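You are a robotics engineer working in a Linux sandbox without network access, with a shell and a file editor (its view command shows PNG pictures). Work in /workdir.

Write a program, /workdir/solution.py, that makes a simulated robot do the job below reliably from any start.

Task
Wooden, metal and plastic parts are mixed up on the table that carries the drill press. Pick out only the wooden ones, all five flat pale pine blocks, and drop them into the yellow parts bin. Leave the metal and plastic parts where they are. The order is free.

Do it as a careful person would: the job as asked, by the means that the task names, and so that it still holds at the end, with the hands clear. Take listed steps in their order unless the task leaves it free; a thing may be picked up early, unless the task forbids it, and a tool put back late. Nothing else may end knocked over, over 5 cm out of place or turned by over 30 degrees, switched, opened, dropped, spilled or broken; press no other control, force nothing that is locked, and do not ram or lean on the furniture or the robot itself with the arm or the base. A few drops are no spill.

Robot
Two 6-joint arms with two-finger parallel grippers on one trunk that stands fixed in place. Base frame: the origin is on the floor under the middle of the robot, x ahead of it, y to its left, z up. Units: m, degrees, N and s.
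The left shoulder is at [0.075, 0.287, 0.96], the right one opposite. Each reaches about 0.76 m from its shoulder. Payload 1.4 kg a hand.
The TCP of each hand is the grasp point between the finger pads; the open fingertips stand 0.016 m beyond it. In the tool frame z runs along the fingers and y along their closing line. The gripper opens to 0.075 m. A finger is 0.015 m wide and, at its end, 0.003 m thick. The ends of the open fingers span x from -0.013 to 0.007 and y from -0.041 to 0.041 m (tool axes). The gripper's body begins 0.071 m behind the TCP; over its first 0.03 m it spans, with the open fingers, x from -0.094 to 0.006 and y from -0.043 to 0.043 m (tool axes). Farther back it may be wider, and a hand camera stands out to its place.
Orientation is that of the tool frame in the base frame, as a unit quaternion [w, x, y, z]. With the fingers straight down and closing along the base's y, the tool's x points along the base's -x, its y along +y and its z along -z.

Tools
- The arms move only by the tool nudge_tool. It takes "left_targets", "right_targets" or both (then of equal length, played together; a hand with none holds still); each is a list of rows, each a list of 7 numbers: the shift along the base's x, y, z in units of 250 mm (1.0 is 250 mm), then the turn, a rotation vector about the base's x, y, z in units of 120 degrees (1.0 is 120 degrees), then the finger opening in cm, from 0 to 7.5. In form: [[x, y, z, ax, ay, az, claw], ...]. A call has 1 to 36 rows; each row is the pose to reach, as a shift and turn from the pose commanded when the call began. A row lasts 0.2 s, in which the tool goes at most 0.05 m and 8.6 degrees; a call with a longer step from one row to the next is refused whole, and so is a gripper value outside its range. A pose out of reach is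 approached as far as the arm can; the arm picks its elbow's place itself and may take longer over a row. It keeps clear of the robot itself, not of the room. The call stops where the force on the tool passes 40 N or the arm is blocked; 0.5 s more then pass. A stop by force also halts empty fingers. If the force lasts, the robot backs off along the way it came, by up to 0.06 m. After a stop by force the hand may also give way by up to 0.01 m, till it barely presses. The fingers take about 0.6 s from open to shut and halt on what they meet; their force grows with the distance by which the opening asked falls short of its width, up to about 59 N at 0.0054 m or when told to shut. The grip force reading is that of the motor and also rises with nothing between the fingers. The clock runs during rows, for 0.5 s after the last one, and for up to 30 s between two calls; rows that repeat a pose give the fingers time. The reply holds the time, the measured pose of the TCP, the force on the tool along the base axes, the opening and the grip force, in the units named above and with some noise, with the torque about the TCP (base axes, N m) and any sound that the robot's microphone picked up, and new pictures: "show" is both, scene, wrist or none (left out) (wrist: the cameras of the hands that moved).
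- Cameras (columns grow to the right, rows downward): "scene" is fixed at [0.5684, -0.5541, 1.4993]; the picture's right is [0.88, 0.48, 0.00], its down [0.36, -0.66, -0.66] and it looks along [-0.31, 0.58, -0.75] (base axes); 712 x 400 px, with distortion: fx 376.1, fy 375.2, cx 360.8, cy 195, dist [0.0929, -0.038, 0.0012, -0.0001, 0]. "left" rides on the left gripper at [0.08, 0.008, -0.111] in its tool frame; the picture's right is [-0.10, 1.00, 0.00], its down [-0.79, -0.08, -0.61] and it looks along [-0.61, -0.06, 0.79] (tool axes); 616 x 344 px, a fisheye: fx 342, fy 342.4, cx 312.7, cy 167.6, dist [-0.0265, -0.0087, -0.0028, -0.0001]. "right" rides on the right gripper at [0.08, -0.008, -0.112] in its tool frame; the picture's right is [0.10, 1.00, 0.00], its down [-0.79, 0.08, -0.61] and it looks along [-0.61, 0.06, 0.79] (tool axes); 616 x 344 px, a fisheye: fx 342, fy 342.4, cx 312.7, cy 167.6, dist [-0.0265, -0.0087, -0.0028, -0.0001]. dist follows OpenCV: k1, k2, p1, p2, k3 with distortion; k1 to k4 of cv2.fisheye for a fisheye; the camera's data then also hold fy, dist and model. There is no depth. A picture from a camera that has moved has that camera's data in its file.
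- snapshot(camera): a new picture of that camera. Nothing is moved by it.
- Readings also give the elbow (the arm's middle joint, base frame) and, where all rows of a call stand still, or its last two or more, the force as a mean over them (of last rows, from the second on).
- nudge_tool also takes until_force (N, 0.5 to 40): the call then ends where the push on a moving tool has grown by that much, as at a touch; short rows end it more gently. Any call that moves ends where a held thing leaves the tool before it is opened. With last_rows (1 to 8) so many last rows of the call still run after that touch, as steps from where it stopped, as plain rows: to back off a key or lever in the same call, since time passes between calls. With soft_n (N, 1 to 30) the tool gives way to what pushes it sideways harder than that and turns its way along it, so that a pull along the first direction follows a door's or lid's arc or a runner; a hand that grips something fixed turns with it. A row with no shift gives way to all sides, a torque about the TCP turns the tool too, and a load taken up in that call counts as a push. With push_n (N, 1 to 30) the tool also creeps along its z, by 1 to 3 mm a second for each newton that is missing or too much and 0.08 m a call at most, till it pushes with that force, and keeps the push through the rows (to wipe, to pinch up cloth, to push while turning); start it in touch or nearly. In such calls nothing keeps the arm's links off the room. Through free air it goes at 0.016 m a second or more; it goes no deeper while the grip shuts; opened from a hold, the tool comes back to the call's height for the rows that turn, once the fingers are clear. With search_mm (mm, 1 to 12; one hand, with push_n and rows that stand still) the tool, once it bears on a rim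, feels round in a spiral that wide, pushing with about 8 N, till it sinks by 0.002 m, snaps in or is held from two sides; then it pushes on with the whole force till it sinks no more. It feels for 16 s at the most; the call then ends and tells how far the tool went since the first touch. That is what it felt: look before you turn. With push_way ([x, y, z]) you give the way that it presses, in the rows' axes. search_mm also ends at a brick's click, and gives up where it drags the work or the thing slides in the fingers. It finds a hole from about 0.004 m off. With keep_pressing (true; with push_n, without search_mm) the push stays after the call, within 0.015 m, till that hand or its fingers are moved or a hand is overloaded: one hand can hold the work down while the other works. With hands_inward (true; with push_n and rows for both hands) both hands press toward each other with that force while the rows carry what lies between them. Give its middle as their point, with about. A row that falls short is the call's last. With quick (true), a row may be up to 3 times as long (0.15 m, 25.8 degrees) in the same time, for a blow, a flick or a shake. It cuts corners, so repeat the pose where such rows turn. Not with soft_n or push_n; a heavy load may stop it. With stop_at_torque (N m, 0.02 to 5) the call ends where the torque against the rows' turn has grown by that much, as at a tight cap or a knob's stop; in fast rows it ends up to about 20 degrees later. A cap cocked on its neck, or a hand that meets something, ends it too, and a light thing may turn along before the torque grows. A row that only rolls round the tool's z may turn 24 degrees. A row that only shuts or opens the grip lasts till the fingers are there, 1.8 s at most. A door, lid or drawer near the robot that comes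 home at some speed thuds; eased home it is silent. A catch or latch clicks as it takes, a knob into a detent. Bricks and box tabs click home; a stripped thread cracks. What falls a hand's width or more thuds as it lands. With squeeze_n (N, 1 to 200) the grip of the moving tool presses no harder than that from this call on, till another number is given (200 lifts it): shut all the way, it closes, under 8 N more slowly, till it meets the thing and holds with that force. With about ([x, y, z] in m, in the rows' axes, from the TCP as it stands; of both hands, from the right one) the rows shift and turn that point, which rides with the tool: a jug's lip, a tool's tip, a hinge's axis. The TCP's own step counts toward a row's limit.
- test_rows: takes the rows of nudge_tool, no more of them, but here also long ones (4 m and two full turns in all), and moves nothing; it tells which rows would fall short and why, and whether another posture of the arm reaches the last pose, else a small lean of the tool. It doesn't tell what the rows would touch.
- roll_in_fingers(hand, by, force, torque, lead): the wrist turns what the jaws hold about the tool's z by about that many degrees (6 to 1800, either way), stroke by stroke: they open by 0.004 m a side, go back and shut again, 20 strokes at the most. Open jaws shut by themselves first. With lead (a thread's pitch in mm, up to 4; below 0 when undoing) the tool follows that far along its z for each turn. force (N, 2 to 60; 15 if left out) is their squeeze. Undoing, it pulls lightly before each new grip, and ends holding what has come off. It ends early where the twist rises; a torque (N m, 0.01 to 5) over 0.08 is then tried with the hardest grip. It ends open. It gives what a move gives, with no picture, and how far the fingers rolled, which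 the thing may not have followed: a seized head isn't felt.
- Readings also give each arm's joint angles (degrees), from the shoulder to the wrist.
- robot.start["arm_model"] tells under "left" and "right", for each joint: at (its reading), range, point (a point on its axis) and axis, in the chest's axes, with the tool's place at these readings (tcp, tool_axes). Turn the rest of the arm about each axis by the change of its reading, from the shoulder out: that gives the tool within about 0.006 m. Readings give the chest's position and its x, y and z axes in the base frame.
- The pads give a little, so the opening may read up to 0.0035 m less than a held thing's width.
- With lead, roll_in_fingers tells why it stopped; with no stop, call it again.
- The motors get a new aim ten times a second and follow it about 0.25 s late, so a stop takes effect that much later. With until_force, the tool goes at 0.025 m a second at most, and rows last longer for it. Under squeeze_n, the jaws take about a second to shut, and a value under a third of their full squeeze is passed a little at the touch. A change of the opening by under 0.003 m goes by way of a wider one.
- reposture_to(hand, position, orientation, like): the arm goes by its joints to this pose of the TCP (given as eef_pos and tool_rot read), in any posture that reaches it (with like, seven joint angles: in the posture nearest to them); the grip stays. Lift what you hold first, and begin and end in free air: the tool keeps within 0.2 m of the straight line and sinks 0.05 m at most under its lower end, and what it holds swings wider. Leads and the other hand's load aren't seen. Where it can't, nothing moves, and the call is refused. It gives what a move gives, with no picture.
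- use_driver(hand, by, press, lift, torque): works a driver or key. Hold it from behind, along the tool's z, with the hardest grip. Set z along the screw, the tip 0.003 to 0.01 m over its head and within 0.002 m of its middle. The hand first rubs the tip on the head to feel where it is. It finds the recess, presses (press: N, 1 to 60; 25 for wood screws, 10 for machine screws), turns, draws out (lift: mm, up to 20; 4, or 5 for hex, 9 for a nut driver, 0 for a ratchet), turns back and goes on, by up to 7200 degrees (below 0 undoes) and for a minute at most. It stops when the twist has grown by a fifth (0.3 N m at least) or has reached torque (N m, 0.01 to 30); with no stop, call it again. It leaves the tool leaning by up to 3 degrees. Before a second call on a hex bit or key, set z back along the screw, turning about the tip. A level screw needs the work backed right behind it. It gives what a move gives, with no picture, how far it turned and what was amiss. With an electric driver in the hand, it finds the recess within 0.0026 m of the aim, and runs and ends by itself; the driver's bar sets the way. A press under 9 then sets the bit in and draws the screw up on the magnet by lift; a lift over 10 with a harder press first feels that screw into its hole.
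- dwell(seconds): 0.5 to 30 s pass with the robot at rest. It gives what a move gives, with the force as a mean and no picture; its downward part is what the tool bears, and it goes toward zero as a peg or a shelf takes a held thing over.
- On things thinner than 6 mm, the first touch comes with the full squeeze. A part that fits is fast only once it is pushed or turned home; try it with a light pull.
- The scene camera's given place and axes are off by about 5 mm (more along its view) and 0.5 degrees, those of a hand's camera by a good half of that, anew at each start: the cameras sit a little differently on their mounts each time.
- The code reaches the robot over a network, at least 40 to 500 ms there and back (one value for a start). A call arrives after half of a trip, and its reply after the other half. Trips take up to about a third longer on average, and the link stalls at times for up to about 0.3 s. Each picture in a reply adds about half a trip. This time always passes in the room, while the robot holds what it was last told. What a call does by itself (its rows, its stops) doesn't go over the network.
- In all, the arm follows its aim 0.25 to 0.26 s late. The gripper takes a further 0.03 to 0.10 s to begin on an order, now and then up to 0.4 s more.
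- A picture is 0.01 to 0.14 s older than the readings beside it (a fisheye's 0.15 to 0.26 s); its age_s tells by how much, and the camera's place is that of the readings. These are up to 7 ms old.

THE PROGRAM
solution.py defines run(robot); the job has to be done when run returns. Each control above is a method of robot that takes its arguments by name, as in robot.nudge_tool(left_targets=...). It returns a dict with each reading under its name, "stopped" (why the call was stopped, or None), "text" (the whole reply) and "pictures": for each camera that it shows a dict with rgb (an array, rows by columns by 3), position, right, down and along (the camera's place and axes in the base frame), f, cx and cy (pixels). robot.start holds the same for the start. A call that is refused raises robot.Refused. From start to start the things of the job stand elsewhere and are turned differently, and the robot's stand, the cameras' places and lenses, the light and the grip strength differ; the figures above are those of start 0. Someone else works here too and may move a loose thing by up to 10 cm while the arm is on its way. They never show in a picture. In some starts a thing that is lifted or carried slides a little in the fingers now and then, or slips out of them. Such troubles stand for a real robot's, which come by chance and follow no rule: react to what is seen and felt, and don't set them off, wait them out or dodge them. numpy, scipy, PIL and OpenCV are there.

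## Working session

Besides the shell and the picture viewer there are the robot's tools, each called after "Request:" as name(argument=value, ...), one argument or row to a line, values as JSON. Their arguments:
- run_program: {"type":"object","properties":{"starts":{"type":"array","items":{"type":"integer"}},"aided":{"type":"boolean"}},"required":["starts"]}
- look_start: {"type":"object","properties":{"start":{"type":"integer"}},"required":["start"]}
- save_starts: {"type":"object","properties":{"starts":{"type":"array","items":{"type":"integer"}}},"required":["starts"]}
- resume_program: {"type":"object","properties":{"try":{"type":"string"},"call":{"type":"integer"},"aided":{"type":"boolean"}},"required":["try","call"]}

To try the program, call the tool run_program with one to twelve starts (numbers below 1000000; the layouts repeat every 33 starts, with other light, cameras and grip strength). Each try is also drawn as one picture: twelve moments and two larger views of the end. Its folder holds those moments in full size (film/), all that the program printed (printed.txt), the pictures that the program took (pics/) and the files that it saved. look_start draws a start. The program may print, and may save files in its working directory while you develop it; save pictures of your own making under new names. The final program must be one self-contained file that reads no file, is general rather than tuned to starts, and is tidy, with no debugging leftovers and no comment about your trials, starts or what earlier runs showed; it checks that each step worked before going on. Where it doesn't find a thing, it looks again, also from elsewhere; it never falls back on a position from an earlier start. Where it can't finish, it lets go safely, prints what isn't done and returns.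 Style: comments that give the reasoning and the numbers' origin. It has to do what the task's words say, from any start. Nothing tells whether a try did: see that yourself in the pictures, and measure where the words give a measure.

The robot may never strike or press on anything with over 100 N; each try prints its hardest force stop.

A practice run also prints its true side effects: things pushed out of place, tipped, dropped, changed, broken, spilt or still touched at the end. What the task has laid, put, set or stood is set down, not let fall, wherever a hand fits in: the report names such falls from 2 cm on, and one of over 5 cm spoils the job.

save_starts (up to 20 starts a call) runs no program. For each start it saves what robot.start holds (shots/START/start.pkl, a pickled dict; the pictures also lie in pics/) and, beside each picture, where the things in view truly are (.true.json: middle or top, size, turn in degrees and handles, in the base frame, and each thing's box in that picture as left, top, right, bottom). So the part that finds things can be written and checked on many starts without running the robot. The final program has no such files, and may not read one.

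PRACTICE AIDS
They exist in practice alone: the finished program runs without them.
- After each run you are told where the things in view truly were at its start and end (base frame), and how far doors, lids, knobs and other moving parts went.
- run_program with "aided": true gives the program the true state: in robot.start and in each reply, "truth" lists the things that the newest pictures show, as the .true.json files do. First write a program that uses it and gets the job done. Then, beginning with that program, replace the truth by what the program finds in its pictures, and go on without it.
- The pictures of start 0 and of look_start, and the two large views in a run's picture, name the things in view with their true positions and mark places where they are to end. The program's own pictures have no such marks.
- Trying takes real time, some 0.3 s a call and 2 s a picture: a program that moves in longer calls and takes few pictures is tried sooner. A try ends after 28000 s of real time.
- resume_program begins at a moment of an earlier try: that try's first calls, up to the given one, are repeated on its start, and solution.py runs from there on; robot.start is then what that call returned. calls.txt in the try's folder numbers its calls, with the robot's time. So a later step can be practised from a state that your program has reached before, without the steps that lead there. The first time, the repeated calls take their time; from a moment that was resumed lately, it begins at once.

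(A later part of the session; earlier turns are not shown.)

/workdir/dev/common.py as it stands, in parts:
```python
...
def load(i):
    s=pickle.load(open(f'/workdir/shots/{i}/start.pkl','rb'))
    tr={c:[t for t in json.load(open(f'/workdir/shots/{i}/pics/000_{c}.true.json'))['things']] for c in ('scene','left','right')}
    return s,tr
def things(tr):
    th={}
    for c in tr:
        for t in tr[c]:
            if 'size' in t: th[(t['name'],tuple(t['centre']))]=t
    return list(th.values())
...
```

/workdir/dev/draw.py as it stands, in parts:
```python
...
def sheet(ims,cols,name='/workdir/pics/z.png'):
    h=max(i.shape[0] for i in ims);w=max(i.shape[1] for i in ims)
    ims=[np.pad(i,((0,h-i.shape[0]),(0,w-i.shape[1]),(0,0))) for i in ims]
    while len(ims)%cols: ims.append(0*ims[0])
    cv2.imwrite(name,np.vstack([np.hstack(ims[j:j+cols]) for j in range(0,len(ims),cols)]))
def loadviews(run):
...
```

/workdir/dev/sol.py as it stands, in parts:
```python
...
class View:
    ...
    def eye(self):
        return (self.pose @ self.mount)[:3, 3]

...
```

```bash
cd /workdir; cat src/b_view.py
```

```text
# ------------------------------------------------------------------- pictures

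# Hull of one finger (tool frame, y from the pad's face), to mask it in pictures.
FINGER_HULL = np.array([
    [0.007, 0, 0.016], [0.007, 0.003, 0.016], [-0.005, 0, 0.016], [-0.019, 0, 0.005],
    [-0.070, 0.002, -0.045], [-0.070, 0.022, -0.050], [0.007, 0.0235, -0.053],
    [0.007, 0.0235, -0.068], [0.007, 0, -0.062]])
WORK_AREA = ((0.12, 1.00), (-0.55, 0.55))  # x and y; holds all that the arms can reach


def colour_ratios(rgb):
    """Logarithms of yellow to blue, red to green, and brightness.

    Shade hardly changes the two ratios. The offset calms them in dark pixels, and
    the gain undoes the cameras' fading of colours that come close to white.
    """
    offset = 6
    red, green, blue = cv2.split(cv2.GaussianBlur(rgb.astype(np.float32), (0, 0), 0.8) + offset)
    gain = np.interp(green - offset, [200, 240, 252, 255], [1, 1.25, 1.6, 2]).astype(np.float32)
    return (gain * np.log((red + green) / (2 * blue)), np.log(red / green),
            np.log((red + green + blue) / 3))


def table_tint(rgb):
    """The table's two colour ratios in this camera: it is the palest large surface."""
    yellow, red, light = colour_ratios(rgb)
    usable = rgb.max(axis=2) < 252
    pale = usable & (light > np.percentile(light[usable], 80))
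    return np.percentile(yellow[pale], 30), np.percentile(red[pale], 30)


class View:
    """One picture. Its camera sits at pose @ mount; pose is the hand's, if it has one."""

    def __init__(self, picture, tint, pose, spread, mount=np.eye(4), opening=None):
        self.lens = picture
        self.tint, self.opening = tint, opening  # DEV
        self.pose, self.prior, self.spread, self.mount = pose, pose, spread, mount
        yellow, red, light = colour_ratios(picture["rgb"])
        yellow, red = yellow - tint[0], red - tint[1]
        # Over the table's, pine's yellow ratio is 0.2 to 0.4 and the bin's over 0.8;
        # the red ratio of either is under 0.3, and of the red parts over 0.7.
        self.is_red = red > 0.45
        self.is_yellow = (yellow > 0.7) & ~self.is_red
        painted = grown(self.is_red | self.is_yellow, 1)
        self.cues = {"wood": np.where(painted, 0, np.clip(yellow, -0.1, 0.45)),
                     "yellow": np.where(self.is_red, 0.45, np.clip(yellow, 0.45, 1.1)),
                     "dark": -light}
        self.hidden = np.zeros(light.shape, bool) if opening is None else self.hand_mask(opening)

    @property
    def eye(self):
        return (self.pose @ self.mount)[:3, 3]

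    def project(self, points):
        """Pixels of base-frame points, by OpenCV's two lens models."""
        camera, lens, k = self.pose @ self.mount, self.lens, self.lens["dist"]
        x, y, z = np.moveaxis((points - camera[:3, 3]) @ camera[:3, :3], -1, 0)
        if lens["model"] == "fisheye":
            radius = np.hypot(x, y) + 1e-9
            angle = np.minimum(np.arctan2(radius, z), 1.45)  # beyond, the series folds back
            scale = angle * np.polyval([k[3], k[2], k[1], k[0], 1], angle ** 2) / radius
            u, v = x * scale, y * scale
        else:
            x, y = x / np.maximum(z, 0.01), y / np.maximum(z, 0.01)
            r2 = np.minimum(x * x + y * y, 1.6)  # likewise
            scale = np.polyval([k[4], k[1], k[0], 1], r2)
            u = x * scale + 2 * k[2] * x * y + k[3] * (r2 + 2 * x * x)
            v = y * scale + 2 * k[3] * x * y + k[2] * (r2 + 2 * y * y)
        return np.stack([lens["f"] * u + lens["cx"], lens["fy"] * v + lens["cy"]], axis=-1)

    def pixels_per_metre(self, point):
        return self.lens["f"] / length(point - self.eye)

    def silhouette(self, corners):
        """Mask of a convex solid. The lens bends its edges, so they are drawn in pieces."""
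        mask = np.zeros(self.is_red.shape, np.uint8)
        triangles = corners[ConvexHull(corners).simplices]
        borders = np.linspace(triangles, np.roll(triangles, -1, axis=1), 6, axis=2)
        for border in self.project(borders.reshape(len(triangles), -1, 3)):
            cv2.fillPoly(mask, [border.round().astype(np.int32)], 1)
        return mask > 0

    def hand_mask(self, opening):
        """The pixels that the camera's own fingers and their slides cover."""
        parts = [(FINGER_HULL + [0, opening / 2, 0]) * [1, side, 1] for side in (-1, 1)]
        parts.append(box_corners([0.1, 0.122, 0.022]) + [-0.043, 0, -0.072])
        return grown(np.any([self.silhouette(apply(self.pose, part)) for part in parts], axis=0), 5)

    def sample(self, image, pixels):
        """Values of an image at the pixels; NaN outside it or behind the hand."""
        image = np.where(self.hidden, np.nan, image)
        return map_coordinates(image, [pixels[..., 1], pixels[..., 0]], order=1, cval=np.nan)

    def from_above(self, image, grid, height, cover=None):
        """The image laid on a level plane; NaN also where the covering thing hides it."""
        points = np.concatenate([grid, np.full(grid.shape[:2] + (1,), height)], axis=2)
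        values = self.sample(image, self.project(points)).astype(np.float32)
        if cover is not None:
            values[cover.crossed(self.eye, points.reshape(-1, 3)).reshape(values.shape)] = np.nan
        return values

    def find_edges(self, thing, others, reach):
        """Search across the thing's outline, by reach to each side, for its edge.

        Gives the outline points in sight, the pixel normals there, the pixels of
        the edge (NaN where there is none) and the share of the outline in sight.
        """
        points, tangents, ways_out = thing.shape.outline(thing.local(self.eye))
        along, outside, points = (apply(thing.pose, points + 0.001 * way)
                                  for way in (tangents, ways_out, 0))
        pixels = self.project(points)
        normals = unit(self.project(along) - pixels)[:, ::-1] * [1, -1]
        normals *= np.sign(np.sum((self.project(outside) - pixels) * normals, axis=1))[:, None]

        span = int(max(3, reach * self.pixels_per_metre(points.mean(axis=0))))
        width = max(3, span // 5)
        offsets = np.arange(-span - width, span + width + 1)
        profiles = self.sample(self.cues[thing.shape.cue],
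                               pixels[:, None] + offsets[:, None] * normals[:, None])
        kernel = -np.sign(np.arange(-width, width + 1)) / width
        steps = np.lib.stride_tricks.sliding_window_view(profiles, len(kernel), axis=1) @ kernel
        in_sight = np.isfinite(steps[:, span - 1:span + 2]).all(axis=1)
        for other in others:
            if other is not thing:
                # In front of its own kind, a thing shows no edge either.
                beyond = 1.5 if other.shape is thing.shape else 1.0
                past = points + 3 * (outside - points)
                in_sight &= ~other.crossed(self.eye, self.eye + beyond * (past - self.eye))

        nearness = 1 - 0.4 * np.linspace(-1, 1, 2 * span + 1) ** 2
        best = np.clip(np.argmax(np.nan_to_num(steps) * nearness, axis=1), 1, 2 * span - 1)
        before, peak, after = (steps[np.arange(len(best)), best + i] for i in (-1, 0, 1))
        between = (after - before) / np.maximum(4 * peak - 2 * before - 2 * after, 1e-6)
        is_edge = (peak > thing.shape.contrast) & (np.abs(between) < 1.5)
        edges = pixels + np.where(is_edge, best - span + between, np.nan)[:, None] * normals
        return points[in_sight], normals[in_sight], edges[in_sight], in_sight.mean()

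    def misses(self, points, normals, edges):
        """By how many pixels the points lie outside the edges found for them."""
        return np.sum((self.project(points) - edges) * normals, axis=-1)


def grown(mask, pixels):
    disc = cv2.getStructuringElement(cv2.MORPH_ELLIPSE, (2 * pixels + 1,) * 2)
    return cv2.dilate(mask.astype(np.uint8), disc) > 0


def camera_pose(picture):
    pose = shift(*picture["position"])
    axes = np.column_stack([picture["right"], picture["down"], picture["along"]])
    pose[:3, :3] = Rotation.from_matrix(axes).as_matrix()
    return pose


def table_grid(cell, area=WORK_AREA):
    return np.stack(np.meshgrid(*(np.arange(*ends, cell) for ends in area), indexing="ij"), axis=2)


def find_rectangles(views, shape, table, cell, cover=None, yaws=np.arange(0, 180, 7.5)):
    """Likely poses of a shape that stands on the table, with scores up to 1, best first.

    A place is inside its footprint only if the picture shows the shape's colour
    both at the table's height and at the top's, which takes out the side faces.
    The score counts the steps in colour along the footprint's border.
    """
    grid = table_grid(cell)
    half = shape.size[:2] / 2
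    border = [(np.roll([side * half[axis], t * half[1 - axis]], axis), np.roll([side, 0], axis))
              for axis in (0, 1) for side in (-1, 1)
              for t in np.linspace(-0.75, 0.75, 4 + 2 * axis)]
    pairs = np.array([[point - 2 * cell * out, point + 2 * cell * out] for point, out in border])
    pad = int(length(half) / cell) + 4
    rows, columns = grid.shape[:2]
    scores = np.zeros((len(yaws), rows, columns), np.float32)
    for view in views:
        foot, top = (view.from_above(view.cues[shape.cue], grid, height, cover)
                     for height in (table, table + shape.size[2]))
        footprint = np.pad(np.fmin(foot, top) / (2 * shape.contrast), pad, constant_values=np.nan)
        for score, yaw in zip(scores, yaws):
            cells = (pairs @ turn(z=yaw)[:2, :2].T / cell).round().astype(int) + pad
            for pair in cells:
                inner, outer = (footprint[i:i + rows, j:j + columns] for i, j in pair)
                score += np.clip(cv2.patchNaNs(inner - outer, 0), -0.3, 1)
    best = cv2.GaussianBlur(scores.max(axis=0), (0, 0), 0.7) / (len(pairs) * len(views))
    peaks = np.argwhere((best == maximum_filter(best, 7)) & (best > 0.15))
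    found = [(best[i, j], shift(*grid[i, j], table + shape.size[2] / 2)
              @ turn(z=yaws[scores[:, i, j].argmax()])) for i, j in peaks]
    return sorted(found, key=lambda item: -item[0])


def fit(views, things, reach, move_views=False, others=()):
    """Move the things, and the cameras if asked, till the outlines lie on the edges.

    Gauss-Newton steps, while the search narrows from reach to 2 mm. Edges far
    off count little. The others stay put and only hide what is behind them.
    """
    bodies = list(things) + (list(views) if move_views else [])
    slots = {body: slice(6 * i, 6 * i + 6) for i, body in enumerate(bodies)}
    firmness = np.concatenate([body.spread for body in bodies]) ** -2.0
    for narrowed in np.geomspace(reach, 0.002, 6):
        found = []
        for view, thing in itertools.product(views, things):
            *measured, _ = view.find_edges(thing, [*things, *others], narrowed)
            points, normals, edges = (a[np.isfinite(measured[2][:, 0])] for a in measured)
            found.append((view, thing, points, normals, edges))
        local = [thing.local(points) for _, thing, points, _, _ in found]
        for _ in range(3):
            hessian = np.diag(firmness)
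            slope = firmness * np.concatenate([difference(b.pose, b.prior) for b in bodies])
            for (view, thing, _, normals, edges), points in zip(found, local):
                points = apply(thing.pose, points)
                miss = view.misses(points, normals, edges)
                rate = (view.misses(points + 1e-5 * np.eye(3)[:, None], normals, edges) - miss).T / 1e-5
                jacobian = np.zeros((len(points), len(slope)))
                for body, sign in ((thing, 1), (view, -1)):
                    if body in slots:
                        lever = np.radians(np.cross(points - body.pose[:3, 3], rate))
                        jacobian[:, slots[body]] = sign * np.c_[rate, lever]
                # Neighbouring points err alike, so each is trusted to a few pixels only.
                noise = np.maximum(1.5, 0.4 * narrowed * view.pixels_per_metre(points))
                weight = 0.5 / (noise ** 2 + miss ** 2)
                hessian += jacobian.T @ (weight[:, None] * jacobian)
                slope += jacobian.T @ (weight * miss)
            step = -np.linalg.solve(hessian, slope)
            for body in bodies:
                body.pose = moved(body.pose, step[slots[body]])


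def support(views, thing, others):
    """Shares of the thing's outline that are borne out and in sight, summed over views."""
    borne_out = in_sight = 0.0
    for view in views:
        points, normals, edges, share = view.find_edges(thing, others, 0.004)
        if len(points):
            slack = np.maximum(1.5, 0.002 * view.pixels_per_metre(points))
            borne_out += share * np.mean(np.abs(view.misses(points, normals, edges)) < slack)
            in_sight += share
    return borne_out, in_sight
```

```bash
cd /workdir; cat src/c_world.py; cat src/d_arm.py
```

```text
# ------------------------------------------------------------ what lies where

PART_HEIGHT = 0.018
KNOWN_PLACE = spreads(level=0.003, yaw=1.5)
# Points across a block's middle plane, 5 mm in from its sides.
BLOCK_CORE = np.array([[x, y, 0] for x in np.linspace(-0.04, 0.04, 7)
                       for y in np.linspace(-0.025, 0.025, 5)])


def collides(pose, things):
    """Whether a block at this pose would be inside one of the things."""
    core = apply(pose, BLOCK_CORE)
    return any((thing.depth(core) > 0).any() for thing in things)


def best_fit(views, shape, poses, spread, reach, others=()):
    """Fit from each of the poses; the best thing, if the pictures bear it out."""
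    best, most = None, 0.3
    for pose in poses:
        thing = Thing(shape, pose, spread)
        fit(views, [thing], reach, others=others)
        borne_out, in_sight = support(views, thing, others)
        if borne_out > max(most, 0.55 * in_sight):
            best, most = thing, borne_out
    return best


class Workplace:
    """The table's height and the things on it, as last seen."""

    def __init__(self):
        self.table = self.bin = self.press = None
        self.blocks = []  # those outside the bin
        self.parts = []   # the metal and plastic parts, as rows of x, y and radius

    @property
    def landmarks(self):
        return [thing for thing in (self.bin, self.press) if thing is not None]

    def find_table(self, views):
        """Take the table's height from the bin, seen by several cameras."""
        grid = table_grid(0.01)

        def agreement(height):
            masks = np.array([np.nan_to_num(view.from_above(view.is_yellow, grid, height)) > 0.5
                              for view in views]).sum(axis=0)
            return np.sum(masks * (masks - 1)) / (masks.sum() + 1)

        middle = max(np.arange(0.55, 0.95, 0.01), key=agreement)
        found = find_rectangles(views, BIN, middle - BIN_SIZE[2] / 2, 0.007)
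        best, most = None, 0.8
        for (_, pose), end in itertools.product(found[:2], (0, 180)):
            thing = Thing(BIN, pose @ turn(z=end), spreads(0.05, 0.05, yaw=30))
            for reach in (0.06, 0.015):
                fit(views, [thing], reach, move_views=True)
            borne_out, in_sight = support(views, thing, [])
            if borne_out > max(most, 0.55 * in_sight):
                best, most = (thing, [view.pose for view in views]), borne_out
            for view in views:
                view.pose = view.prior
        if best is not None:
            self.bin = best[0]
            self.table = self.bin.pose[2, 3] - BIN_SIZE[2] / 2
            for view, pose in zip(views, best[1]):
                view.pose = pose

    def find_press(self, views):
        """Find the press by its dark base, whose long side faces the robot.

        Its own table hides much of it, so it is enough that this side and the
        free end are both seen: a dark corner with the pale table all round it.
        """
        found = find_rectangles(views, PRESS_BASE, self.table, 0.007, self.bin,
                                yaws=np.arange(75, 106, 5))
        most = 3
        for _, pose in found[:12]:
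            press = Thing(PRESS_BASE, pose, ON_TABLE)
            fit(views, [press], 0.02, others=[self.bin])
            side = end = 0
            for view in views:
                points, normals, edges, _ = view.find_edges(press, [self.bin], 0.004)
                x, y, _ = press.local(points[np.abs(view.misses(points, normals, edges)) < 2]).T
                side += np.sum(y > PRESS_BASE_SIZE[1] / 2 - 0.001)
                end += np.sum(x < 0.001 - PRESS_BASE_SIZE[0] / 2)
            if min(side, end) > most:
                self.press, most = press, min(side, end)
        self.dbg=most

    def find_parts(self, view):
        """Boxes round the small things on the table that are no blocks.

        They are red or full of edges, while the table is plain. Thin lines, such
        as the table's own edges, are wiped out.
        """
        cell = 0.002
        grid = table_grid(cell)
        known = np.any([view.silhouette(thing.corners())
                        for thing in self.blocks + self.landmarks], axis=0)
        dark, red, known = (view.from_above(image, grid, self.table + PART_HEIGHT / 2)
                            for image in (view.cues["dark"], view.is_red, known))
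        busy = (np.hypot(*np.gradient(dark)) > 0.075) | (red > 0.5)
        busy &= ~grown(known > 0.5, 3) & (length(grid - view.eye[:2]) < 1.5 * (view.eye[2] - self.table))
        busy = grown(~grown(~grown(busy, 3), 9), 6)
        parts = []
        for contour in cv2.findContours(busy.astype(np.uint8), cv2.RETR_EXTERNAL,
                                        cv2.CHAIN_APPROX_NONE)[0]:
            middle, size, yaw = cv2.minAreaRect(
                grid[contour[:, 0, 1], contour[:, 0, 0]].astype(np.float32))
            if max(size) < 0.085:
                parts.append((shift(*middle, self.table + PART_HEIGHT / 2) @ turn(z=yaw),
                              np.array([*size, PART_HEIGHT])))
        return parts

    def block_guesses(self, views):
        found = find_rectangles(views, BLOCK, self.table, 0.003, self.bin)
        return [(score, pose) for score, pose in found if not collides(pose, self.landmarks)][:16]

    def anchored(self, pose):
        """A block at this pose, tied to where it was seen before if it is still there."""
        for known in self.blocks:
            for prior in (known.pose, known.pose @ turn(z=180)):
                change = difference(pose, prior)
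                if length(change[:3]) < 0.02 and length(change[3:]) < 10:
                    return Thing(BLOCK, pose, KNOWN_PLACE, prior)
        return Thing(BLOCK, pose, ON_TABLE)

    def update(self, views):
        for thing in self.landmarks:
            thing.prior, thing.spread = thing.pose, KNOWN_PLACE
        clear = []
        for score, pose in self.block_guesses(views):
            if score > 0.5 and not collides(pose, clear):
                clear.append(self.anchored(pose))
        fit(views, clear + self.landmarks, 0.012, move_views=True)
        seen = []
        for _, pose in self.block_guesses(views):
            if all(apart(pose, block.pose) > 0.045 for block in seen):
                block = best_fit(views, BLOCK, [pose], ON_TABLE, 0.008, seen + self.landmarks)
                if block is not None and not collides(block.pose, seen + self.landmarks):
                    seen.append(self.anchored(block.pose))
        fit(views, seen + self.landmarks, 0.004, move_views=True)
        self.blocks = seen


# ------------------------------------------------------------------- the arms

FINGERS_DOWN = turn(y=180)
FINGERTIP = 0.016  # beyond the TCP


def tool_poses(numbers):
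    """Poses from rows of x, y, z, yaw, pitch and roll; all angles 0 is fingers down."""
    numbers = np.asarray(numbers, float)
    rows = numbers.reshape(-1, 6)
    poses = np.tile(np.eye(4), (len(rows), 1, 1))
    poses[:, :3, :3] = Rotation.from_euler("ZYX", rows[:, 3:], degrees=True).as_matrix()
    poses[:, :3, 3] = rows[:, :3]
    return (poses @ FINGERS_DOWN).reshape(numbers.shape[:-1] + (4, 4))


def tool_numbers(pose):
    angles = Rotation.from_matrix((pose @ FINGERS_DOWN)[:3, :3]).as_euler("ZYX", degrees=True)
    return np.r_[pose[:3, 3], angles]


def hand_spheres(opening, held=None):
    """The hand, with a block held at that pose, as rows of x, y, z, radius (tool frame).

    A finger is a triangular plate, straight at the back and slanting forward,
    that thickens from 3 mm at its tip to 23.5 mm at its root.
    """
    rows = []
    for z in np.linspace(FINGERTIP, -0.062, 9):
        front = np.interp(z, [-0.049, -0.040, -0.025, 0.005, 0.016],
                          [-0.095, -0.068, -0.046, -0.019, -0.007])
        outer = opening / 2 + np.interp(z, [-0.053, 0.016], [0.0235, 0.003])
        rows += [(x, side * outer, z, 0) for side in (-1, 1)
                 for x in np.linspace(front, 0.007, 2 + int((0.007 - front) / 0.018))]
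    rows += [(x, y, -0.078, 0.012) for x in (-0.082, -0.056, -0.03, -0.005)
             for y in (-0.032, 0, 0.032)]                              # slides
    rows += [(-0.044, 0, z, 0.033) for z in (-0.11, -0.145, -0.18)]     # motors
    rows += [(0.02, 0, -0.116, 0.01), (0.05, 0, -0.116, 0.01), (0.086, 0, -0.119, 0.022)]  # camera
    if held is not None:
        rows += [(*point, 0) for point in apply(held, np.r_[BLOCK.corners, BLOCK.points[::4]])]
    return np.array(rows)


def distance_to_boxes(points, boxes):
    """Distance of each point from the nearest of the boxes (pose, size); negative inside."""
    flat = points.reshape(-1, 3).T.astype(np.float32)
    nearest = np.ones(flat.shape[1], np.float32)
    for pose, size in boxes:
        inverse = np.linalg.inv(pose).astype(np.float32)
        beyond = np.abs(inverse[:3, :3] @ flat + inverse[:3, 3:]) - np.float32(size)[:, None] / 2
        outside = np.sqrt(np.square(np.maximum(beyond, 0)).sum(axis=0))
        nearest = np.minimum(nearest, outside + np.minimum(beyond.max(axis=0), 0))
    return nearest.reshape(points.shape[:-1])


class Linkage:
    """An arm's joints and wrist, worked out in closed form from the tool's pose.

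    Joint 1 swings the arm's plane, joints 2 to 4 bend in it, and the axes of
    joints 5 and 6 meet in that plane at a point that is fixed in the tool.
    """

    def __init__(self, model, chest):
        used = [0, 1, 3, 4, 5, 6]  # the model lists a fixed third joint
        points = np.array(model["point"])[used] + chest
        axes = np.array(model["axis"])[used]
        tool = shift(*(np.array(model["tcp"]) + chest))
        tool[:3, :3] = np.array(model["tool_axes"]).T
        wrist = points[5] + axes[5] * ((points[4] - points[5]) @ axes[5])
        self.wrist = (wrist - tool[:3, 3]) @ tool[:3, :3]
        self.root = np.r_[points[0, :2], points[1, 2]]
        self.offset, self.upper, self.fore, self.drop = length(
            np.diff([self.root, *points[1:4], wrist], axis=0))
        angles, frame = self.solve(tool)
        signs = np.sign(np.sum(axes * [[0, 0, 1], *[frame["across"]] * 3, frame["ahead"],
                                       tool[:3, 2]], axis=1))
        travel = np.array(model["range"])[used] - np.array(model["at"])[used, None]
        self.limits = np.sort(angles[:, None] + signs[:, None] * travel, axis=1)

    def solve(self, poses):
        """Joint angles, by this class's own zeros, and the wrist's points and axes."""
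        wrist = poses[..., :3, :3] @ self.wrist + poses[..., :3, 3]
        out = unit((wrist - self.root) * [1, 1, 0])
        across = np.cross([0, 0, 1], out)
        ahead = unit(np.cross(poses[..., :3, 2], across))
        up = np.cross(ahead, across)
        knuckle = wrist + self.drop * up
        span = knuckle - self.root - self.offset * out
        cosine = (length(span) ** 2 - self.upper ** 2 - self.fore ** 2) / (2 * self.upper * self.fore)
        bend = np.arccos(np.clip(cosine, -1, 1))

        def angle(vector, sine_axis, cosine_axis):
            return np.arctan2(np.sum(vector * sine_axis, -1), np.sum(vector * cosine_axis, -1))

        lift = angle(span, out, [0, 0, 1]) - np.arctan2(self.fore * np.sin(bend),
                                                        self.upper + self.fore * np.cos(bend))
        angles = [angle(out, [0, 1, 0], [1, 0, 0]), lift, bend,
                  np.pi + angle(up, out, [0, 0, 1]) - lift - bend,
                  angle(poses[..., :3, 2], across, -up),
                  angle(ahead, poses[..., :3, 1], -poses[..., :3, 0])]
        forearm = out * np.sin(lift + bend)[..., None] + np.cos(lift + bend)[..., None] * [0, 0, 1]
        return np.degrees(np.stack(angles, axis=-1)), dict(
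            wrist=wrist, knuckle=knuckle, ahead=ahead, across=across, up=up, forearm=forearm,
            spare=self.upper + self.fore - length(span))

    def reach_left(self, poses):
        """How far the poses are from the arm's limits; a degree of a joint counts as 3 mm."""
        angles, frame = self.solve(poses)
        degrees = np.minimum(angles - self.limits[:, 0], self.limits[:, 1] - angles).min(axis=-1)
        return np.minimum(frame["spare"], 0.003 * degrees)

    def room_left(self, poses, hand, boxes):
        """The least gap between the boxes and the hand, wrist and forearm at each pose."""
        frame = self.solve(poses)[1]
        # Joint 5's motor stands 0.1 m ahead of the wrist; over it sit its bracket and joint 4.
        wrist = np.array([[0.045, 0, 0, 0.040], [0.072, 0, 0, 0.043],
                          [0.045, 0.025, 0.035, 0.025], [0.045, -0.025, 0.035, 0.025],
                          [0, 0.015, self.drop, 0.042], [0, -0.015, self.drop, 0.042]])
        axes = np.stack([frame["ahead"], frame["across"], frame["up"]], axis=-2)
        back = np.array([[0.06], [0.12]])
        centres = np.concatenate([
            apply(poses, hand[:, :3]), frame["wrist"][..., None, :] + wrist[:, :3] @ axes,
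            frame["knuckle"][..., None, :] - back * frame["forearm"][..., None, :]], axis=-2)
        radii = np.r_[hand[:, 3], wrist[:, 3], 0.04, 0.04]
        return (distance_to_boxes(centres, boxes) - radii).min(axis=-1)


def lowest_point(poses, hand):
    return (apply(poses, hand[:, :3])[..., 2] - hand[:, 3]).min(axis=-1)


def shortfall(value, wanted):
    """A cost that is 0 where the value is as wanted, and 1 where it is down to zero."""
    return np.maximum(0, 1 - value / wanted) ** 2


class Setback(Exception):
    """A step did not work; the job goes on from what is seen next."""


class Arm:
    """One arm with its camera. Poses are true ones, as far as the pictures tell."""

    def __init__(self, robot, side):
        self.robot, self.side, self.reply = robot, side, robot.start
        self.linkage = Linkage(robot.start["arm_model"][side],
                               np.array(robot.start["chest position"]))
        self.command, self.opening = self.read_pose, FULL_OPENING
        self.held = None  # the held block's pose in the tool frame
        # The true pose is offset @ read pose @ twist, as of the last picture.
        self.offset, self.twist, self.last_look = np.eye(4), np.eye(4), None
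        picture = robot.start["pictures"][side]
        self.tint = table_tint(picture["rgb"])
        self.given_mount = np.linalg.inv(self.read_pose) @ camera_pose(picture)
        self.mount, self.mount_support = self.given_mount, 0.5

    @property
    def read_pose(self):
        pose = shift(*self.reply[self.side + "_eef_pos"])
        pose[:3, :3] = Rotation.from_quat(np.roll(self.reply[self.side + "_tool_rot"], -1)).as_matrix()
        return pose

    @property
    def pose(self):
        return self.offset @ self.read_pose @ self.twist

    @property
    def width(self):
        return self.reply[self.side + "_width"]

    @property
    def hand(self):
        return hand_spheres(max(self.width, self.opening), self.held)

    def as_read(self, poses):
        return np.linalg.inv(self.offset) @ poses @ np.linalg.inv(self.twist)

    def reach_left(self, poses):
        return self.linkage.reach_left(self.as_read(poses))

    def view(self, picture=None):
        """A view through the hand's camera, taken now unless the picture is given."""
        if picture is None:
            picture = self.robot.snapshot(camera=self.side)["pictures"][self.side]
        if self.width > FULL_OPENING - 0.0006:
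            self.calibrate(picture)
        # The reading's error is some millimetres and degrees, and changes with the posture.
        doubt = 1.0
        if self.last_look is not None:
            change = difference(self.read_pose, self.last_look)
            doubt = min(1.0, 0.25 + 2 * length(change[:3]) + length(change[3:]) / 120)
        return View(picture, self.tint, self.pose, doubt * spreads(0.006, 0.006, 2.5, 2.5),
                    self.mount, self.width)

    def calibrate(self, picture):
        """Find how the camera sits on the hand (about 3 mm off) from the fingers' outline."""
        view = View(picture, self.tint, self.given_mount, spreads(0.003, 0.003, 0.3, 0.3))
        fingers = Thing(FingerOutline(), np.eye(4), spreads())
        fit([view], [fingers], 0.007, move_views=True)
        borne_out, _ = support([view], fingers, [])
        if borne_out > self.mount_support:
            self.mount, self.mount_support = view.pose, borne_out

    def learn(self, view):
        """Take the hand's true pose from a view that has been fitted to the scene."""
        self.last_look = self.read_pose
        self.offset = shift(*(view.pose[:3, 3] - self.last_look[:3, 3]))
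        self.twist = np.linalg.inv(self.offset @ self.last_look) @ view.pose

    def send(self, commands, **options):
        """Play commanded poses, one a row. Raises Setback where the arm is held up."""
        for first in range(0, len(commands), 36):
            part = commands[first:first + 36]
            rows = [[*(difference(pose, self.command) / np.repeat([0.25, 120], 3)).tolist(),
                     100 * float(self.opening)] for pose in part]
            self.reply = self.robot.nudge_tool(**{self.side + "_targets": rows}, **options)
            self.command = part[-1]
            trace("send", self, len(rows))
            if self.reply["stopped"]:
                self.command = self.read_pose
                raise Setback(self.reply["stopped"])

    def move(self, *poses, step=0.03, keep_lag=False):
        """Go through the poses in straight lines, by step a row.

        Friction leaves the tool some millimetres behind its command. With
        keep_lag that lead stays, which makes a short move onward exact.
        """
        lead = difference(self.command, self.read_pose) * keep_lag
        corners = [self.command] + [moved(self.as_read(pose), lead) for pose in poses]
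        commands = []
        for start, end in itertools.pairwise(map(tool_numbers, corners)):
            change = end - start
            rows = int(max(length(change[:3]) / step, np.abs(change[3:]).sum() / 7)) + 1
            # The repeated last row keeps the lagging arm from cutting the corner.
            commands += [*tool_poses(np.linspace(start, end, rows + 1)[1:]), tool_poses(end)]
        self.send(commands)

    def settle(self, pose, within):
        """Work off what friction leaves of the way to the pose."""
        for _ in range(4):
            error = difference(pose, self.pose)
            if length(error[:3]) < within and length(error[3:]) < 1.5:
                return
            if length(difference(self.command, self.read_pose)[:3] + error[:3]) > 0.04:
                raise Setback("the hand is held up short of its aim")
            self.send([moved(self.command, np.clip(0.9 * error, -4, 4))])

    def set_fingers(self, opening):
        self.opening = opening
        self.send([self.command] * 2)
```

```bash
cd /workdir; cat dev/trace.py dev/exp3.py dev/common.py dev/draw.py dev/t_world.py dev/tri.py
```

```text
import pickle, time
np.set_printoptions(precision=1, suppress=True, linewidth=220)
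LOG = []
def trace(what, *a):
    if what == "send":
        arm = a[0]; r = arm.reply; s = arm.side
        print(f"  {r['time']:6.1f} {s[0]} n{a[1]:2d} at", tool_numbers(arm.pose) * [1e3, 1e3, 1e3, 1, 1, 1], "lag", difference(arm.read_pose, arm.command)[:3] * 1e3,
              "F", r[s + "_contact_force"], "w", r[s + "_width"], r[s + "_finger_force"], r["stopped"] or "",
              {k: v for k, v in r.items() if not k.startswith(("left_", "right_", "chest", "left joints", "right joints")) and k not in ("stopped", "text", "time", "truth", "pictures")} or "")
    elif what == "views":
        LOG.append([dict(lens=v.lens, pose=v.pose, prior=v.prior, spread=v.spread, mount=v.mount, tint=v.tint, opening=v.opening) for v in a[0]] + list(a[1:]))
    elif what == "save":
        pickle.dump(LOG, open("log.pkl", "wb")); print("cpu", time.process_time())
    else:
        print(what, *a)


def run(robot):
    L, R = Arm(robot, "left"), Arm(robot, "right")
    for a in (L, R): print(a.linkage.limits.T, a.linkage.solve(a.read_pose)[0], a.linkage.wrist * 1e3)
    P = robot.start["pictures"]
    V = [a.view(P[a.side]) for a in (L, R)] + [View(P["scene"], table_tint(P["scene"]["rgb"]), camera_pose(P["scene"]), spreads(.008, .012, .5, .5))]
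    w = Workplace(); w.find_table(V); w.update(V); L.learn(V[0]); R.learn(V[1])
    def look(a, keep=False):
        v = a.view(); old = w.blocks; w.update([v]); a.learn(v); trace("views", [v])
        print("look", len(LOG) - 1, "corr", difference(v.pose, v.prior) * [1e3, 1e3, 1e3, 1, 1, 1], [np.r_[b.pose[:2, 3] * 1e3, heading(b.pose)] for b in w.blocks])
        if keep: w.blocks = old
    try:
        for n in ([0.33, -0.2, 0.98, 25, -28, 0], [0.36, -0.3, 0.92, 35, -60, 0], [0.38, -0.15, 0.92, 20, -60, 0]):
            R.move(tool_poses(n)); look(R, True)
        R.move(tool_poses([0.26, -0.36, 0.95, 0, 0, 0]))
        b = min(w.blocks, key=lambda b: length(b.pose[:2, 3] - [0.329, 0.015]))
        c = b.pose[:3, 3]; top = w.table + .019
        L.move(tool_poses([c[0], c[1], top + .12, 0, 0, 0])); look(L)
        L.set_fingers(0.0)
        b = min(w.blocks, key=lambda b: length(b.pose[:3, 3] - c)); c = b.pose[:3, 3]
        t = tool_poses([c[0], c[1], top + .03, 0, 0, 0]); L.move(t); L.settle(t, .002)
        for dz in (-.012, -.016, -.02, -.026):
            L.send([shift(z=dz) @ L.as_read(t)] * 3)
        L.send([shift(y=-.005 * k) @ L.command for k in range(1, 8)])
        L.move(shift(z=.07) @ L.pose); L.set_fingers(.075); look(L)
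        for h in (.06, .028):
            b = min(w.blocks, key=lambda b: length(b.pose[:3, 3] - c)); c = b.pose[:3, 3]; y = (heading(b.pose) + 90) % 180 - 90
            g = tool_poses([c[0], c[1], w.table + .018, y, 0, 0])
            L.move(shift(z=h) @ g, keep_lag=h < .05); L.settle(shift(z=h) @ g, .002); look(L)
        L.move(g, step=.01, keep_lag=True); L.settle(g, .002); look(L)
        for k in range(4): L.send([shift(z=-.003) @ L.command] * 3)
        L.move(g); L.set_fingers(0.0); L.move(shift(z=.14) @ g); look(L)
        L.move(tool_poses([*w.bin.pose[:2, 3], w.table + .14, 0, 0, 0])); look(L)
        L.move(shift(z=-.04) @ L.pose); L.set_fingers(.075); L.move(shift(z=.12) @ L.pose); look(L)
    finally:
        trace("save")
import pickle, json, numpy as np, cv2
from scipy.spatial.transform import Rotation as Rot
def load(i):
    s=pickle.load(open(f'/workdir/shots/{i}/start.pkl','rb'))
    tr={c:[t for t in json.load(open(f'/workdir/shots/{i}/pics/000_{c}.true.json'))['things']] for c in ('scene','left','right')}
    return s,tr
def things(tr):
    th={}
    for c in tr:
        for t in tr[c]:
            if 'size' in t: th[(t['name'],tuple(t['centre']))]=t
    return list(th.values())
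def proj(p,X,R=None,pos=None):
    if R is None: R=np.array([p['right'],p['down'],p['along']]).T
    if pos is None: pos=np.array(p['position'])
    Y=(np.asarray(X,float)-pos)@R
    d=p['dist']
    if p['model']=='fisheye':
        r=np.hypot(Y[...,0],Y[...,1])+1e-12; t=np.arctan2(r,Y[...,2]); t2=t*t
        s=t*(1+t2*(d[0]+t2*(d[1]+t2*(d[2]+t2*d[3]))))/r
        x,y=Y[...,0]*s,Y[...,1]*s
    else:
        a,b=Y[...,0]/Y[...,2],Y[...,1]/Y[...,2]; r2=a*a+b*b; k=1+r2*(d[0]+r2*(d[1]+r2*d[4]))
        x=a*k+2*d[2]*a*b+d[3]*(r2+2*a*a); y=b*k+d[2]*(r2+2*b*b)+2*d[3]*a*b
    return np.stack([p['f']*x+p['cx'],p['fy']*y+p['cy']],-1)
def ray(p,uv):
    K=np.array([[p['f'],0,p['cx']],[0,p['fy'],p['cy']],[0,0,1]])
    uv=np.array(uv,float).reshape(-1,1,2)
    if p['model']=='fisheye': n=cv2.fisheye.undistortPoints(uv,K,np.array(p['dist']))
    else: n=cv2.undistortPoints(uv,K,np.array(p['dist']))
    n=np.c_[n.reshape(-1,2),np.ones(len(n))]
    R=np.array([p['right'],p['down'],p['along']]).T
    n=n@R.T
    return n/np.linalg.norm(n,axis=1,keepdims=True)
def onplane(p,uv,z):
    r=ray(p,uv); o=np.array(p['position'])
    return o+r*((z-o[2])/r[:,2])[:,None]
def corners(t):
    c=np.array(t['centre']); s=np.array(t['size'])/2
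    R=Rot.from_euler('z',t['yaw'],degrees=True).as_matrix()
    return np.array([c+R@(s*[a,b,z]) for z in (1,-1) for a,b in((1,1),(-1,1),(-1,-1),(1,-1))])
import os
def readpose(o,h):
    T=np.eye(4);T[:3,3]=o[h+'_eef_pos'];T[:3,:3]=Rot.from_quat(o[h+'_tool_rot'],scalar_first=True).as_matrix();return T
SHOTS=sorted(int(x) for x in os.listdir('/workdir/shots'))
import cv2,numpy as np
def draw(v,things,k=1.0,parts=(),table=0.7):
    im=cv2.resize(v.lens['rgb'][...,::-1].copy(),None,fx=k,fy=k,interpolation=cv2.INTER_CUBIC)
    for t in things:
        pts,n,e,_=v.find_edges(t,things,0.004)
        if not len(pts): continue
        m=v.misses(pts,n,e); ok=np.abs(m)<np.maximum(1.5,.002*v.pixels_per_metre(pts))
        for p,o in zip(v.project(pts),ok): cv2.circle(im,tuple((((p+.5)*k-.5)*16).astype(int)),18,(0,160,0) if o else (255,0,255),-1,cv2.LINE_AA,4)
    for x,y,r in parts:
        a=np.linspace(0,6.3,20);p=v.project(np.c_[x+r*np.cos(a),y+r*np.sin(a),0*a+table+.008])
        cv2.polylines(im,[(p*k).astype(np.int32)],False,(255,128,0),1,cv2.LINE_AA)
    return im
def sheet(ims,cols,name='/workdir/pics/z.png'):
    h=max(i.shape[0] for i in ims);w=max(i.shape[1] for i in ims)
    ims=[np.pad(i,((0,h-i.shape[0]),(0,w-i.shape[1]),(0,0))) for i in ims]
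    while len(ims)%cols: ims.append(0*ims[0])
    cv2.imwrite(name,np.vstack([np.hstack(ims[j:j+cols]) for j in range(0,len(ims),cols)]))
def loadviews(run):
    import pickle,sol,glob
    d=glob.glob(f'/workdir/runs/{int(run):03d}_*')[0]
    L=pickle.load(open(d+'/log.pkl','rb'))
    def mk(k,j=0,prior=False):
        e=L[k][j];v=sol.View(e['lens'],e['tint'],e['prior'],e['spread'],e['mount'],e['opening'])
        if not prior: v.pose=e['pose']
        return v
    return L,mk
from common import load,readpose,SHOTS,things
from sol import *
import time,sys
np.set_printoptions(precision=1,suppress=True,linewidth=200)
def mkviews(s):
    V=[]
    for h in('left','right'):
        p=s['pictures'][h];T=readpose(s,h);mount=np.linalg.inv(T)@camera_pose(p);t=table_tint(p['rgb'])
        v=View(p,t,mount,spreads(.003,.003,.3,.3));fit([v],[Thing(FingerOutline(),np.eye(4),spreads())],0.007,move_views=True)
        V.append(View(p,t,T,spreads(.006,.006,2.5,2.5),v.pose,0.075))
    p=s['pictures']['scene'];V.append(View(p,table_tint(p['rgb']),camera_pose(p),spreads(.008,.012,.5,.5)))
    return V
def one(i):
    s,tr=load(i);th=things(tr);t0=time.time();V=mkviews(s);w=Workplace();w.find_table(V)
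    if w.bin is None: return f'{i} no bin'
    w.find_press(V);w.update(V)
    b=[t for t in th if t['name']=='parts bin'][0]
    out=f"{i:2d} z{(w.table-.7)*1e3:5.1f} bin {(w.bin.pose[:2,3]-b['centre'][:2])*1e3} {(heading(w.bin.pose)-b['yaw']+90+180)%360-180:.1f}"
    if w.press: out+=f" press {w.press.pose[:2,3]*1e3} {heading(w.press.pose):.0f} {w.dbg}"
    B=np.array([t['centre'][:2] for t in th if t['name']=='pine blank'])
    out+=f" n={len(w.blocks)} err {np.array([length(B-k.pose[:2,3]).min()*1e3 for k in w.blocks]).round().astype(int)}"
    P=[t for t in th if t['name'] not in('pine blank','parts bin')]
    for v in V[:2]:
        out+=' |'
        for p,sz in w.find_parts(v):
            d=[length(p[:2,3]-t['centre'][:2]) for t in P];k=np.argmin(d)
            out+=f" {P[k]['name'][0]}{d[k]*1e3:.0f}:{sz[0]*1e3:.0f}x{sz[1]*1e3:.0f}" if d[k]<.03 else f" ?{(p[:2,3]*100).round().astype(int)}"
    return out
if __name__=='__main__':
    from multiprocessing import Pool
    cv2.setNumThreads(1)
    for o in Pool(2).imap(one,[int(a) for a in sys.argv[1:]] or SHOTS): print(o)
from common import *
np.set_printoptions(precision=3,suppress=True)
off={8:(0.65,-0.04),10:(0.70,-0.09),11:(0.70,-0.04),0:(0.70,-0.04),1:(0.75,-0.04),7:(0.65,-0.09),6:(0.65,-0.09)}
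def tri(obs):
    A=np.zeros((3,3));b=np.zeros(3);L=[]
    for i,uv in obs:
        p=load(i)[0]['pictures']['scene']; r=ray(p,[uv])[0]; o=p['position']-np.r_[off[i],0]
        M=np.eye(3)-np.outer(r,r);A+=M;b+=M@o;L.append((M,o))
    X=np.linalg.solve(A,b); return X,np.array([np.linalg.norm(M@(X-o)) for M,o in L])
print('ptable corner top near,-y',tri([(10,(505,151)),(8,(144.5,78.5)),(1,(200,43)),(7,(205,36)),(0,(488,230))]))
print('ptable corner bottom near,-y',tri([(10,(503,166.5)),(0,(486,243))]))
print('ptable corner top near,+y',tri([(8,(146,150)),(1,(167,163))]))
print('ptable corner bot near,+y',tri([(8,(150,170)),(1,(175,175))]))
for i,uv in[(10,(475,284)),(0,(459,313)),(1,(236,170)),(1,(193,390)),(10,(467,173))]:
    print('base',i,onplane(load(i)[0]['pictures']['scene'],[uv],0.73)[0]-np.r_[off[i],0])
for i,uv in[(10,(320,335)),(0,(316,299)),(6,(270,299)),(10,(380,130))]:
    print('table',i,onplane(load(i)[0]['pictures']['scene'],[uv],0.70)[0]-np.r_[off[i],0])
print('deck front,-y top',tri([(10,(212,303)),(0,(192,316)),(7,(404,65))]))
print('deck front,-y bot',tri([(10,(213,340)),(0,(197,330)),(7,(406,94))]))
print('base near,-y top',tri([(10,(475,280)),(0,(459,308)),(7,(233,189)),(1,(236,170))]))
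```

View /workdir/start0/pics/000_scene.png

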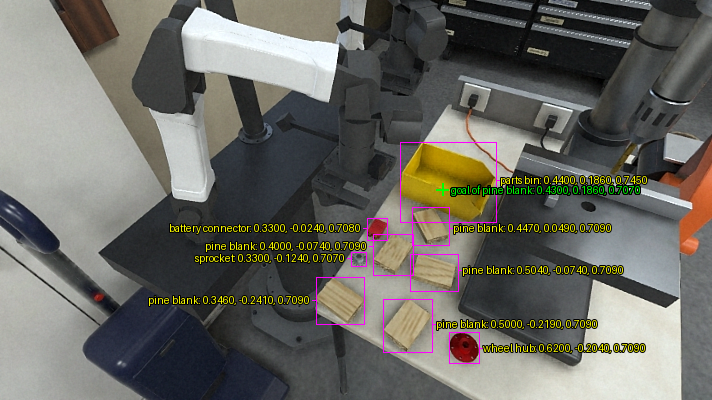

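```bash
cd /workdir/dev; export OPENBLAS_NUM_THREADS=1; cat > t5.py <<'E'
from draw import *
import sol
L,mk=loadviews(6)
print(len(L))
ims=[cv2.resize(mk(k).lens['rgb'][...,::-1],None,fx=1.3,fy=1.3) for k in range(len(L))]
sheet(ims,2)
for k in range(len(L)): print(k, mk(k).eye.round(3))
E
python t5.py; python - <<'E'
import sys; sys.path.insert(0,'/workdir/dev')
from common import *
for i in range(20):
    s,tr=load(i); th=things(tr)
    b=[t for t in th if t['name']=='parts bin'][0]
    allt={t['name']:t for c in tr for t in tr[c]}
    bit=[t for n,t in allt.items() if 'bit' in n]
    print(i,'bin',np.round(b['centre'][:2],2),round(b['yaw']-90),'B',[ (round(t['centre'][0],2),round(t['centre'][1],2),round(t['yaw'])) for t in th if t['name']=='pine blank'],'P',[(t['name'][0],round(t['centre'][0],2),round(t['centre'][1],2)) for t in th if t['name'] not in ('pine blank','parts bin')])
print({t['name']:t for c in tr for t in tr[c]})
E
```

```text
6
0 [ 0.2 -0.3  1. ]
1 [ 0.2 -0.4  0.9]
2 [ 0.2 -0.2  0.9]
3 [0.2 0.  1. ]
4 [ 0.3 -0.   0.9]
5 [0.4 0.1 0.9]
0 bin [0.44 0.19] 0 B [(0.35, -0.24, 172), (0.45, 0.05, -44), (0.4, -0.07, 85), (0.5, -0.22, 79), (0.5, -0.07, 9)] P [('s', 0.33, -0.12), ('b', 0.33, -0.02), ('w', 0.62, -0.2)]
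1 bin [0.5  0.16] -175 B [(0.39, -0.19, 5), (0.45, 0.02, 93), (0.45, -0.08, 85), (0.55, -0.2, 71), (0.54, -0.08, -89)] P [('s', 0.38, -0.13), ('b', 0.38, -0.03)]
2 bin [0.44 0.14] 0 B [(0.36, -0.26, 24), (0.43, 0.0, 93), (0.4, -0.12, 85), (0.49, -0.19, -96), (0.53, -0.07, 66)] P [('s', 0.33, -0.17), ('b', 0.33, -0.07), ('w', 0.62, -0.25)]
3 bin [0.39 0.13] 0 B [(0.43, -0.28, -95), (0.33, 0.01, 0), (0.35, -0.13, 85), (0.46, -0.13, -167), (0.46, -0.02, -76)] P [('s', 0.28, -0.18), ('b', 0.28, -0.08), ('w', 0.57, -0.26)]
4 bin [0.41 0.11] 0 B [(0.47, -0.29, 14), (0.36, -0.01, -3), (0.37, -0.15, 85), (0.48, -0.2, 180), (0.48, -0.08, 40)] P [('s', 0.3, -0.2), ('b', 0.3, -0.1), ('w', 0.59, -0.28)]
5 bin [0.44 0.18] 0 B [(0.39, -0.22, -126), (0.4, 0.02, 93), (0.4, -0.08, 85), (0.52, -0.18, 50), (0.49, -0.01, -110)] P [('s', 0.33, -0.13), ('b', 0.33, -0.03), ('w', 0.62, -0.21)]
6 bin [0.37 0.12] 11 B [(0.33, -0.27, 110), (0.35, -0.03, 93), (0.35, -0.13, 85), (0.47, -0.24, 23), (0.46, -0.07, 159)] P [('s', 0.28, -0.18), ('b', 0.28, -0.08), ('w', 0.57, -0.26)]
7 bin [0.4  0.11] -143 B [(0.32, -0.29, -180), (0.35, -0.08, 93), (0.35, -0.18, 85), (0.47, -0.25, 151), (0.46, -0.14, -3)] P [('s', 0.28, -0.23), ('b', 0.28, -0.13), ('w', 0.57, -0.31)]
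8 bin [0.35 0.19] -170 B [(0.3, -0.23, 11), (0.35, 0.02, 93), (0.38, -0.11, -82), (0.46, -0.22, 19), (0.46, 0.03, -120)] P [('s', 0.28, -0.13), ('b', 0.28, -0.03), ('w', 0.57, -0.21)]
9 bin [0.41 0.08] -178 B [(0.4, -0.27, 90), (0.4, -0.07, 93), (0.4, -0.17, 85), (0.52, -0.23, -71), (0.48, -0.09, 97)] P [('s', 0.33, -0.22), ('b', 0.33, -0.12)]
10 bin [0.42 0.09] -177 B [(0.4, -0.28, 90), (0.39, -0.03, -2), (0.43, -0.15, 59), (0.5, -0.29, 77), (0.54, -0.09, 69)] P [('s', 0.33, -0.23), ('b', 0.33, -0.13)]
11 bin [0.43 0.16] 7 B [(0.42, -0.25, 166), (0.43, 0.0, 93), (0.43, -0.1, 85), (0.53, -0.21, -130), (0.53, -0.01, 163)] P [('s', 0.36, -0.15), ('b', 0.36, -0.05), ('w', 0.65, -0.23)]
12 bin [0.45 0.16] -11 B [(0.43, -0.23, 168), (0.38, 0.0, -167), (0.4, -0.13, 85), (0.55, -0.16, 124), (0.51, -0.04, 123)] P [('s', 0.33, -0.18), ('b', 0.33, -0.08), ('w', 0.62, -0.26)]
13 bin [0.44 0.18] -20 B [(0.4, -0.22, 90), (0.42, -0.01, 98), (0.4, -0.12, 85), (0.5, -0.18, 178), (0.53, -0.03, -118)] P [('s', 0.33, -0.17), ('b', 0.33, -0.07), ('w', 0.62, -0.25)]
14 bin [0.44 0.18] 0 B [(0.47, -0.23, -36), (0.38, 0.06, -168), (0.4, -0.08, 85), (0.51, -0.13, -180), (0.5, -0.03, -142)] P [('s', 0.33, -0.13), ('b', 0.33, -0.03), ('w', 0.62, -0.21)]
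15 bin [0.49 0.18] 0 B [(0.4, -0.25, 8), (0.41, 0.04, -178), (0.45, -0.09, 85), (0.57, -0.12, 69), (0.56, 0.02, -162)] P [('s', 0.38, -0.14), ('b', 0.38, -0.04)]
16 bin [0.49 0.18] 0 B [(0.46, -0.19, 102), (0.39, 0.05, -14), (0.45, -0.08, 85), (0.56, -0.1, 103), (0.56, 0.05, 174)] P [('b', 0.38, -0.03), ('s', 0.38, -0.13)]
17 bin [0.4  0.16] -10 B [(0.4, -0.22, 90), (0.34, 0.01, -20), (0.4, -0.12, 85), (0.49, -0.23, -103), (0.51, -0.01, -176)] P [('s', 0.33, -0.17), ('b', 0.33, -0.07), ('w', 0.62, -0.25)]
18 bin [0.44 0.11] -6 B [(0.38, -0.29, 9), (0.4, -0.04, 93), (0.41, -0.17, -86), (0.55, -0.27, 88), (0.51, -0.04, -36)] P [('s', 0.33, -0.19), ('b', 0.33, -0.09), ('w', 0.62, -0.27)]
19 bin [0.41 0.17] -171 B [(0.39, -0.25, -8), (0.35, 0.02, 3), (0.46, -0.13, -91), (0.54, -0.17, -88), (0.52, 0.02, -163)] P [('s', 0.33, -0.17), ('b', 0.33, -0.07), ('w', 0.62, -0.25)]
{'pine blank': {'name': 'pine blank', 'centre': [0.519, 0.022, 0.709], 'size': [0.09, 0.06, 0.019], 'yaw': -163.0, 'tilt': 0, 'foot_top_z': [0.7, 0.719], 'box': [406, 153, 426, 182]}, 'parts bin': {'name': 'parts bin', 'centre': [0.408, 0.167, 0.745], 'size': [0.14, 0.22, 0.09], 'yaw': -81.0, 'tilt': 0, 'foot_top_z': [0.7, 0.79], 'box': [448, 60, 581, 229]}, 'sprocket': {'name': 'sprocket', 'centre': [0.33, -0.172, 0.707], 'size': [0.038, 0.038, 0.014], 'yaw': 90.0, 'tilt': 0, 'foot_top_z': [0.7, 0.714], 'box': [273, 26, 306, 58]}, 'battery connector': {'name': 'battery connector', 'centre': [0.33, -0.072, 0.708], 'size': [0.048, 0.036, 0.016], 'yaw': 90.0, 'tilt': 0, 'foot_top_z': [0.7, 0.716], 'box': [346, 36, 397, 73]}, 'wheel hub': {'name': 'wheel hub', 'centre': [0.62, -0.252, 0.709], 'size': [0.058, 0.058, 0.018], 'yaw': 90.0, 'tilt': 0, 'foot_top_z': [0.7, 0.718], 'box': [214, 197, 244, 224]}}
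```

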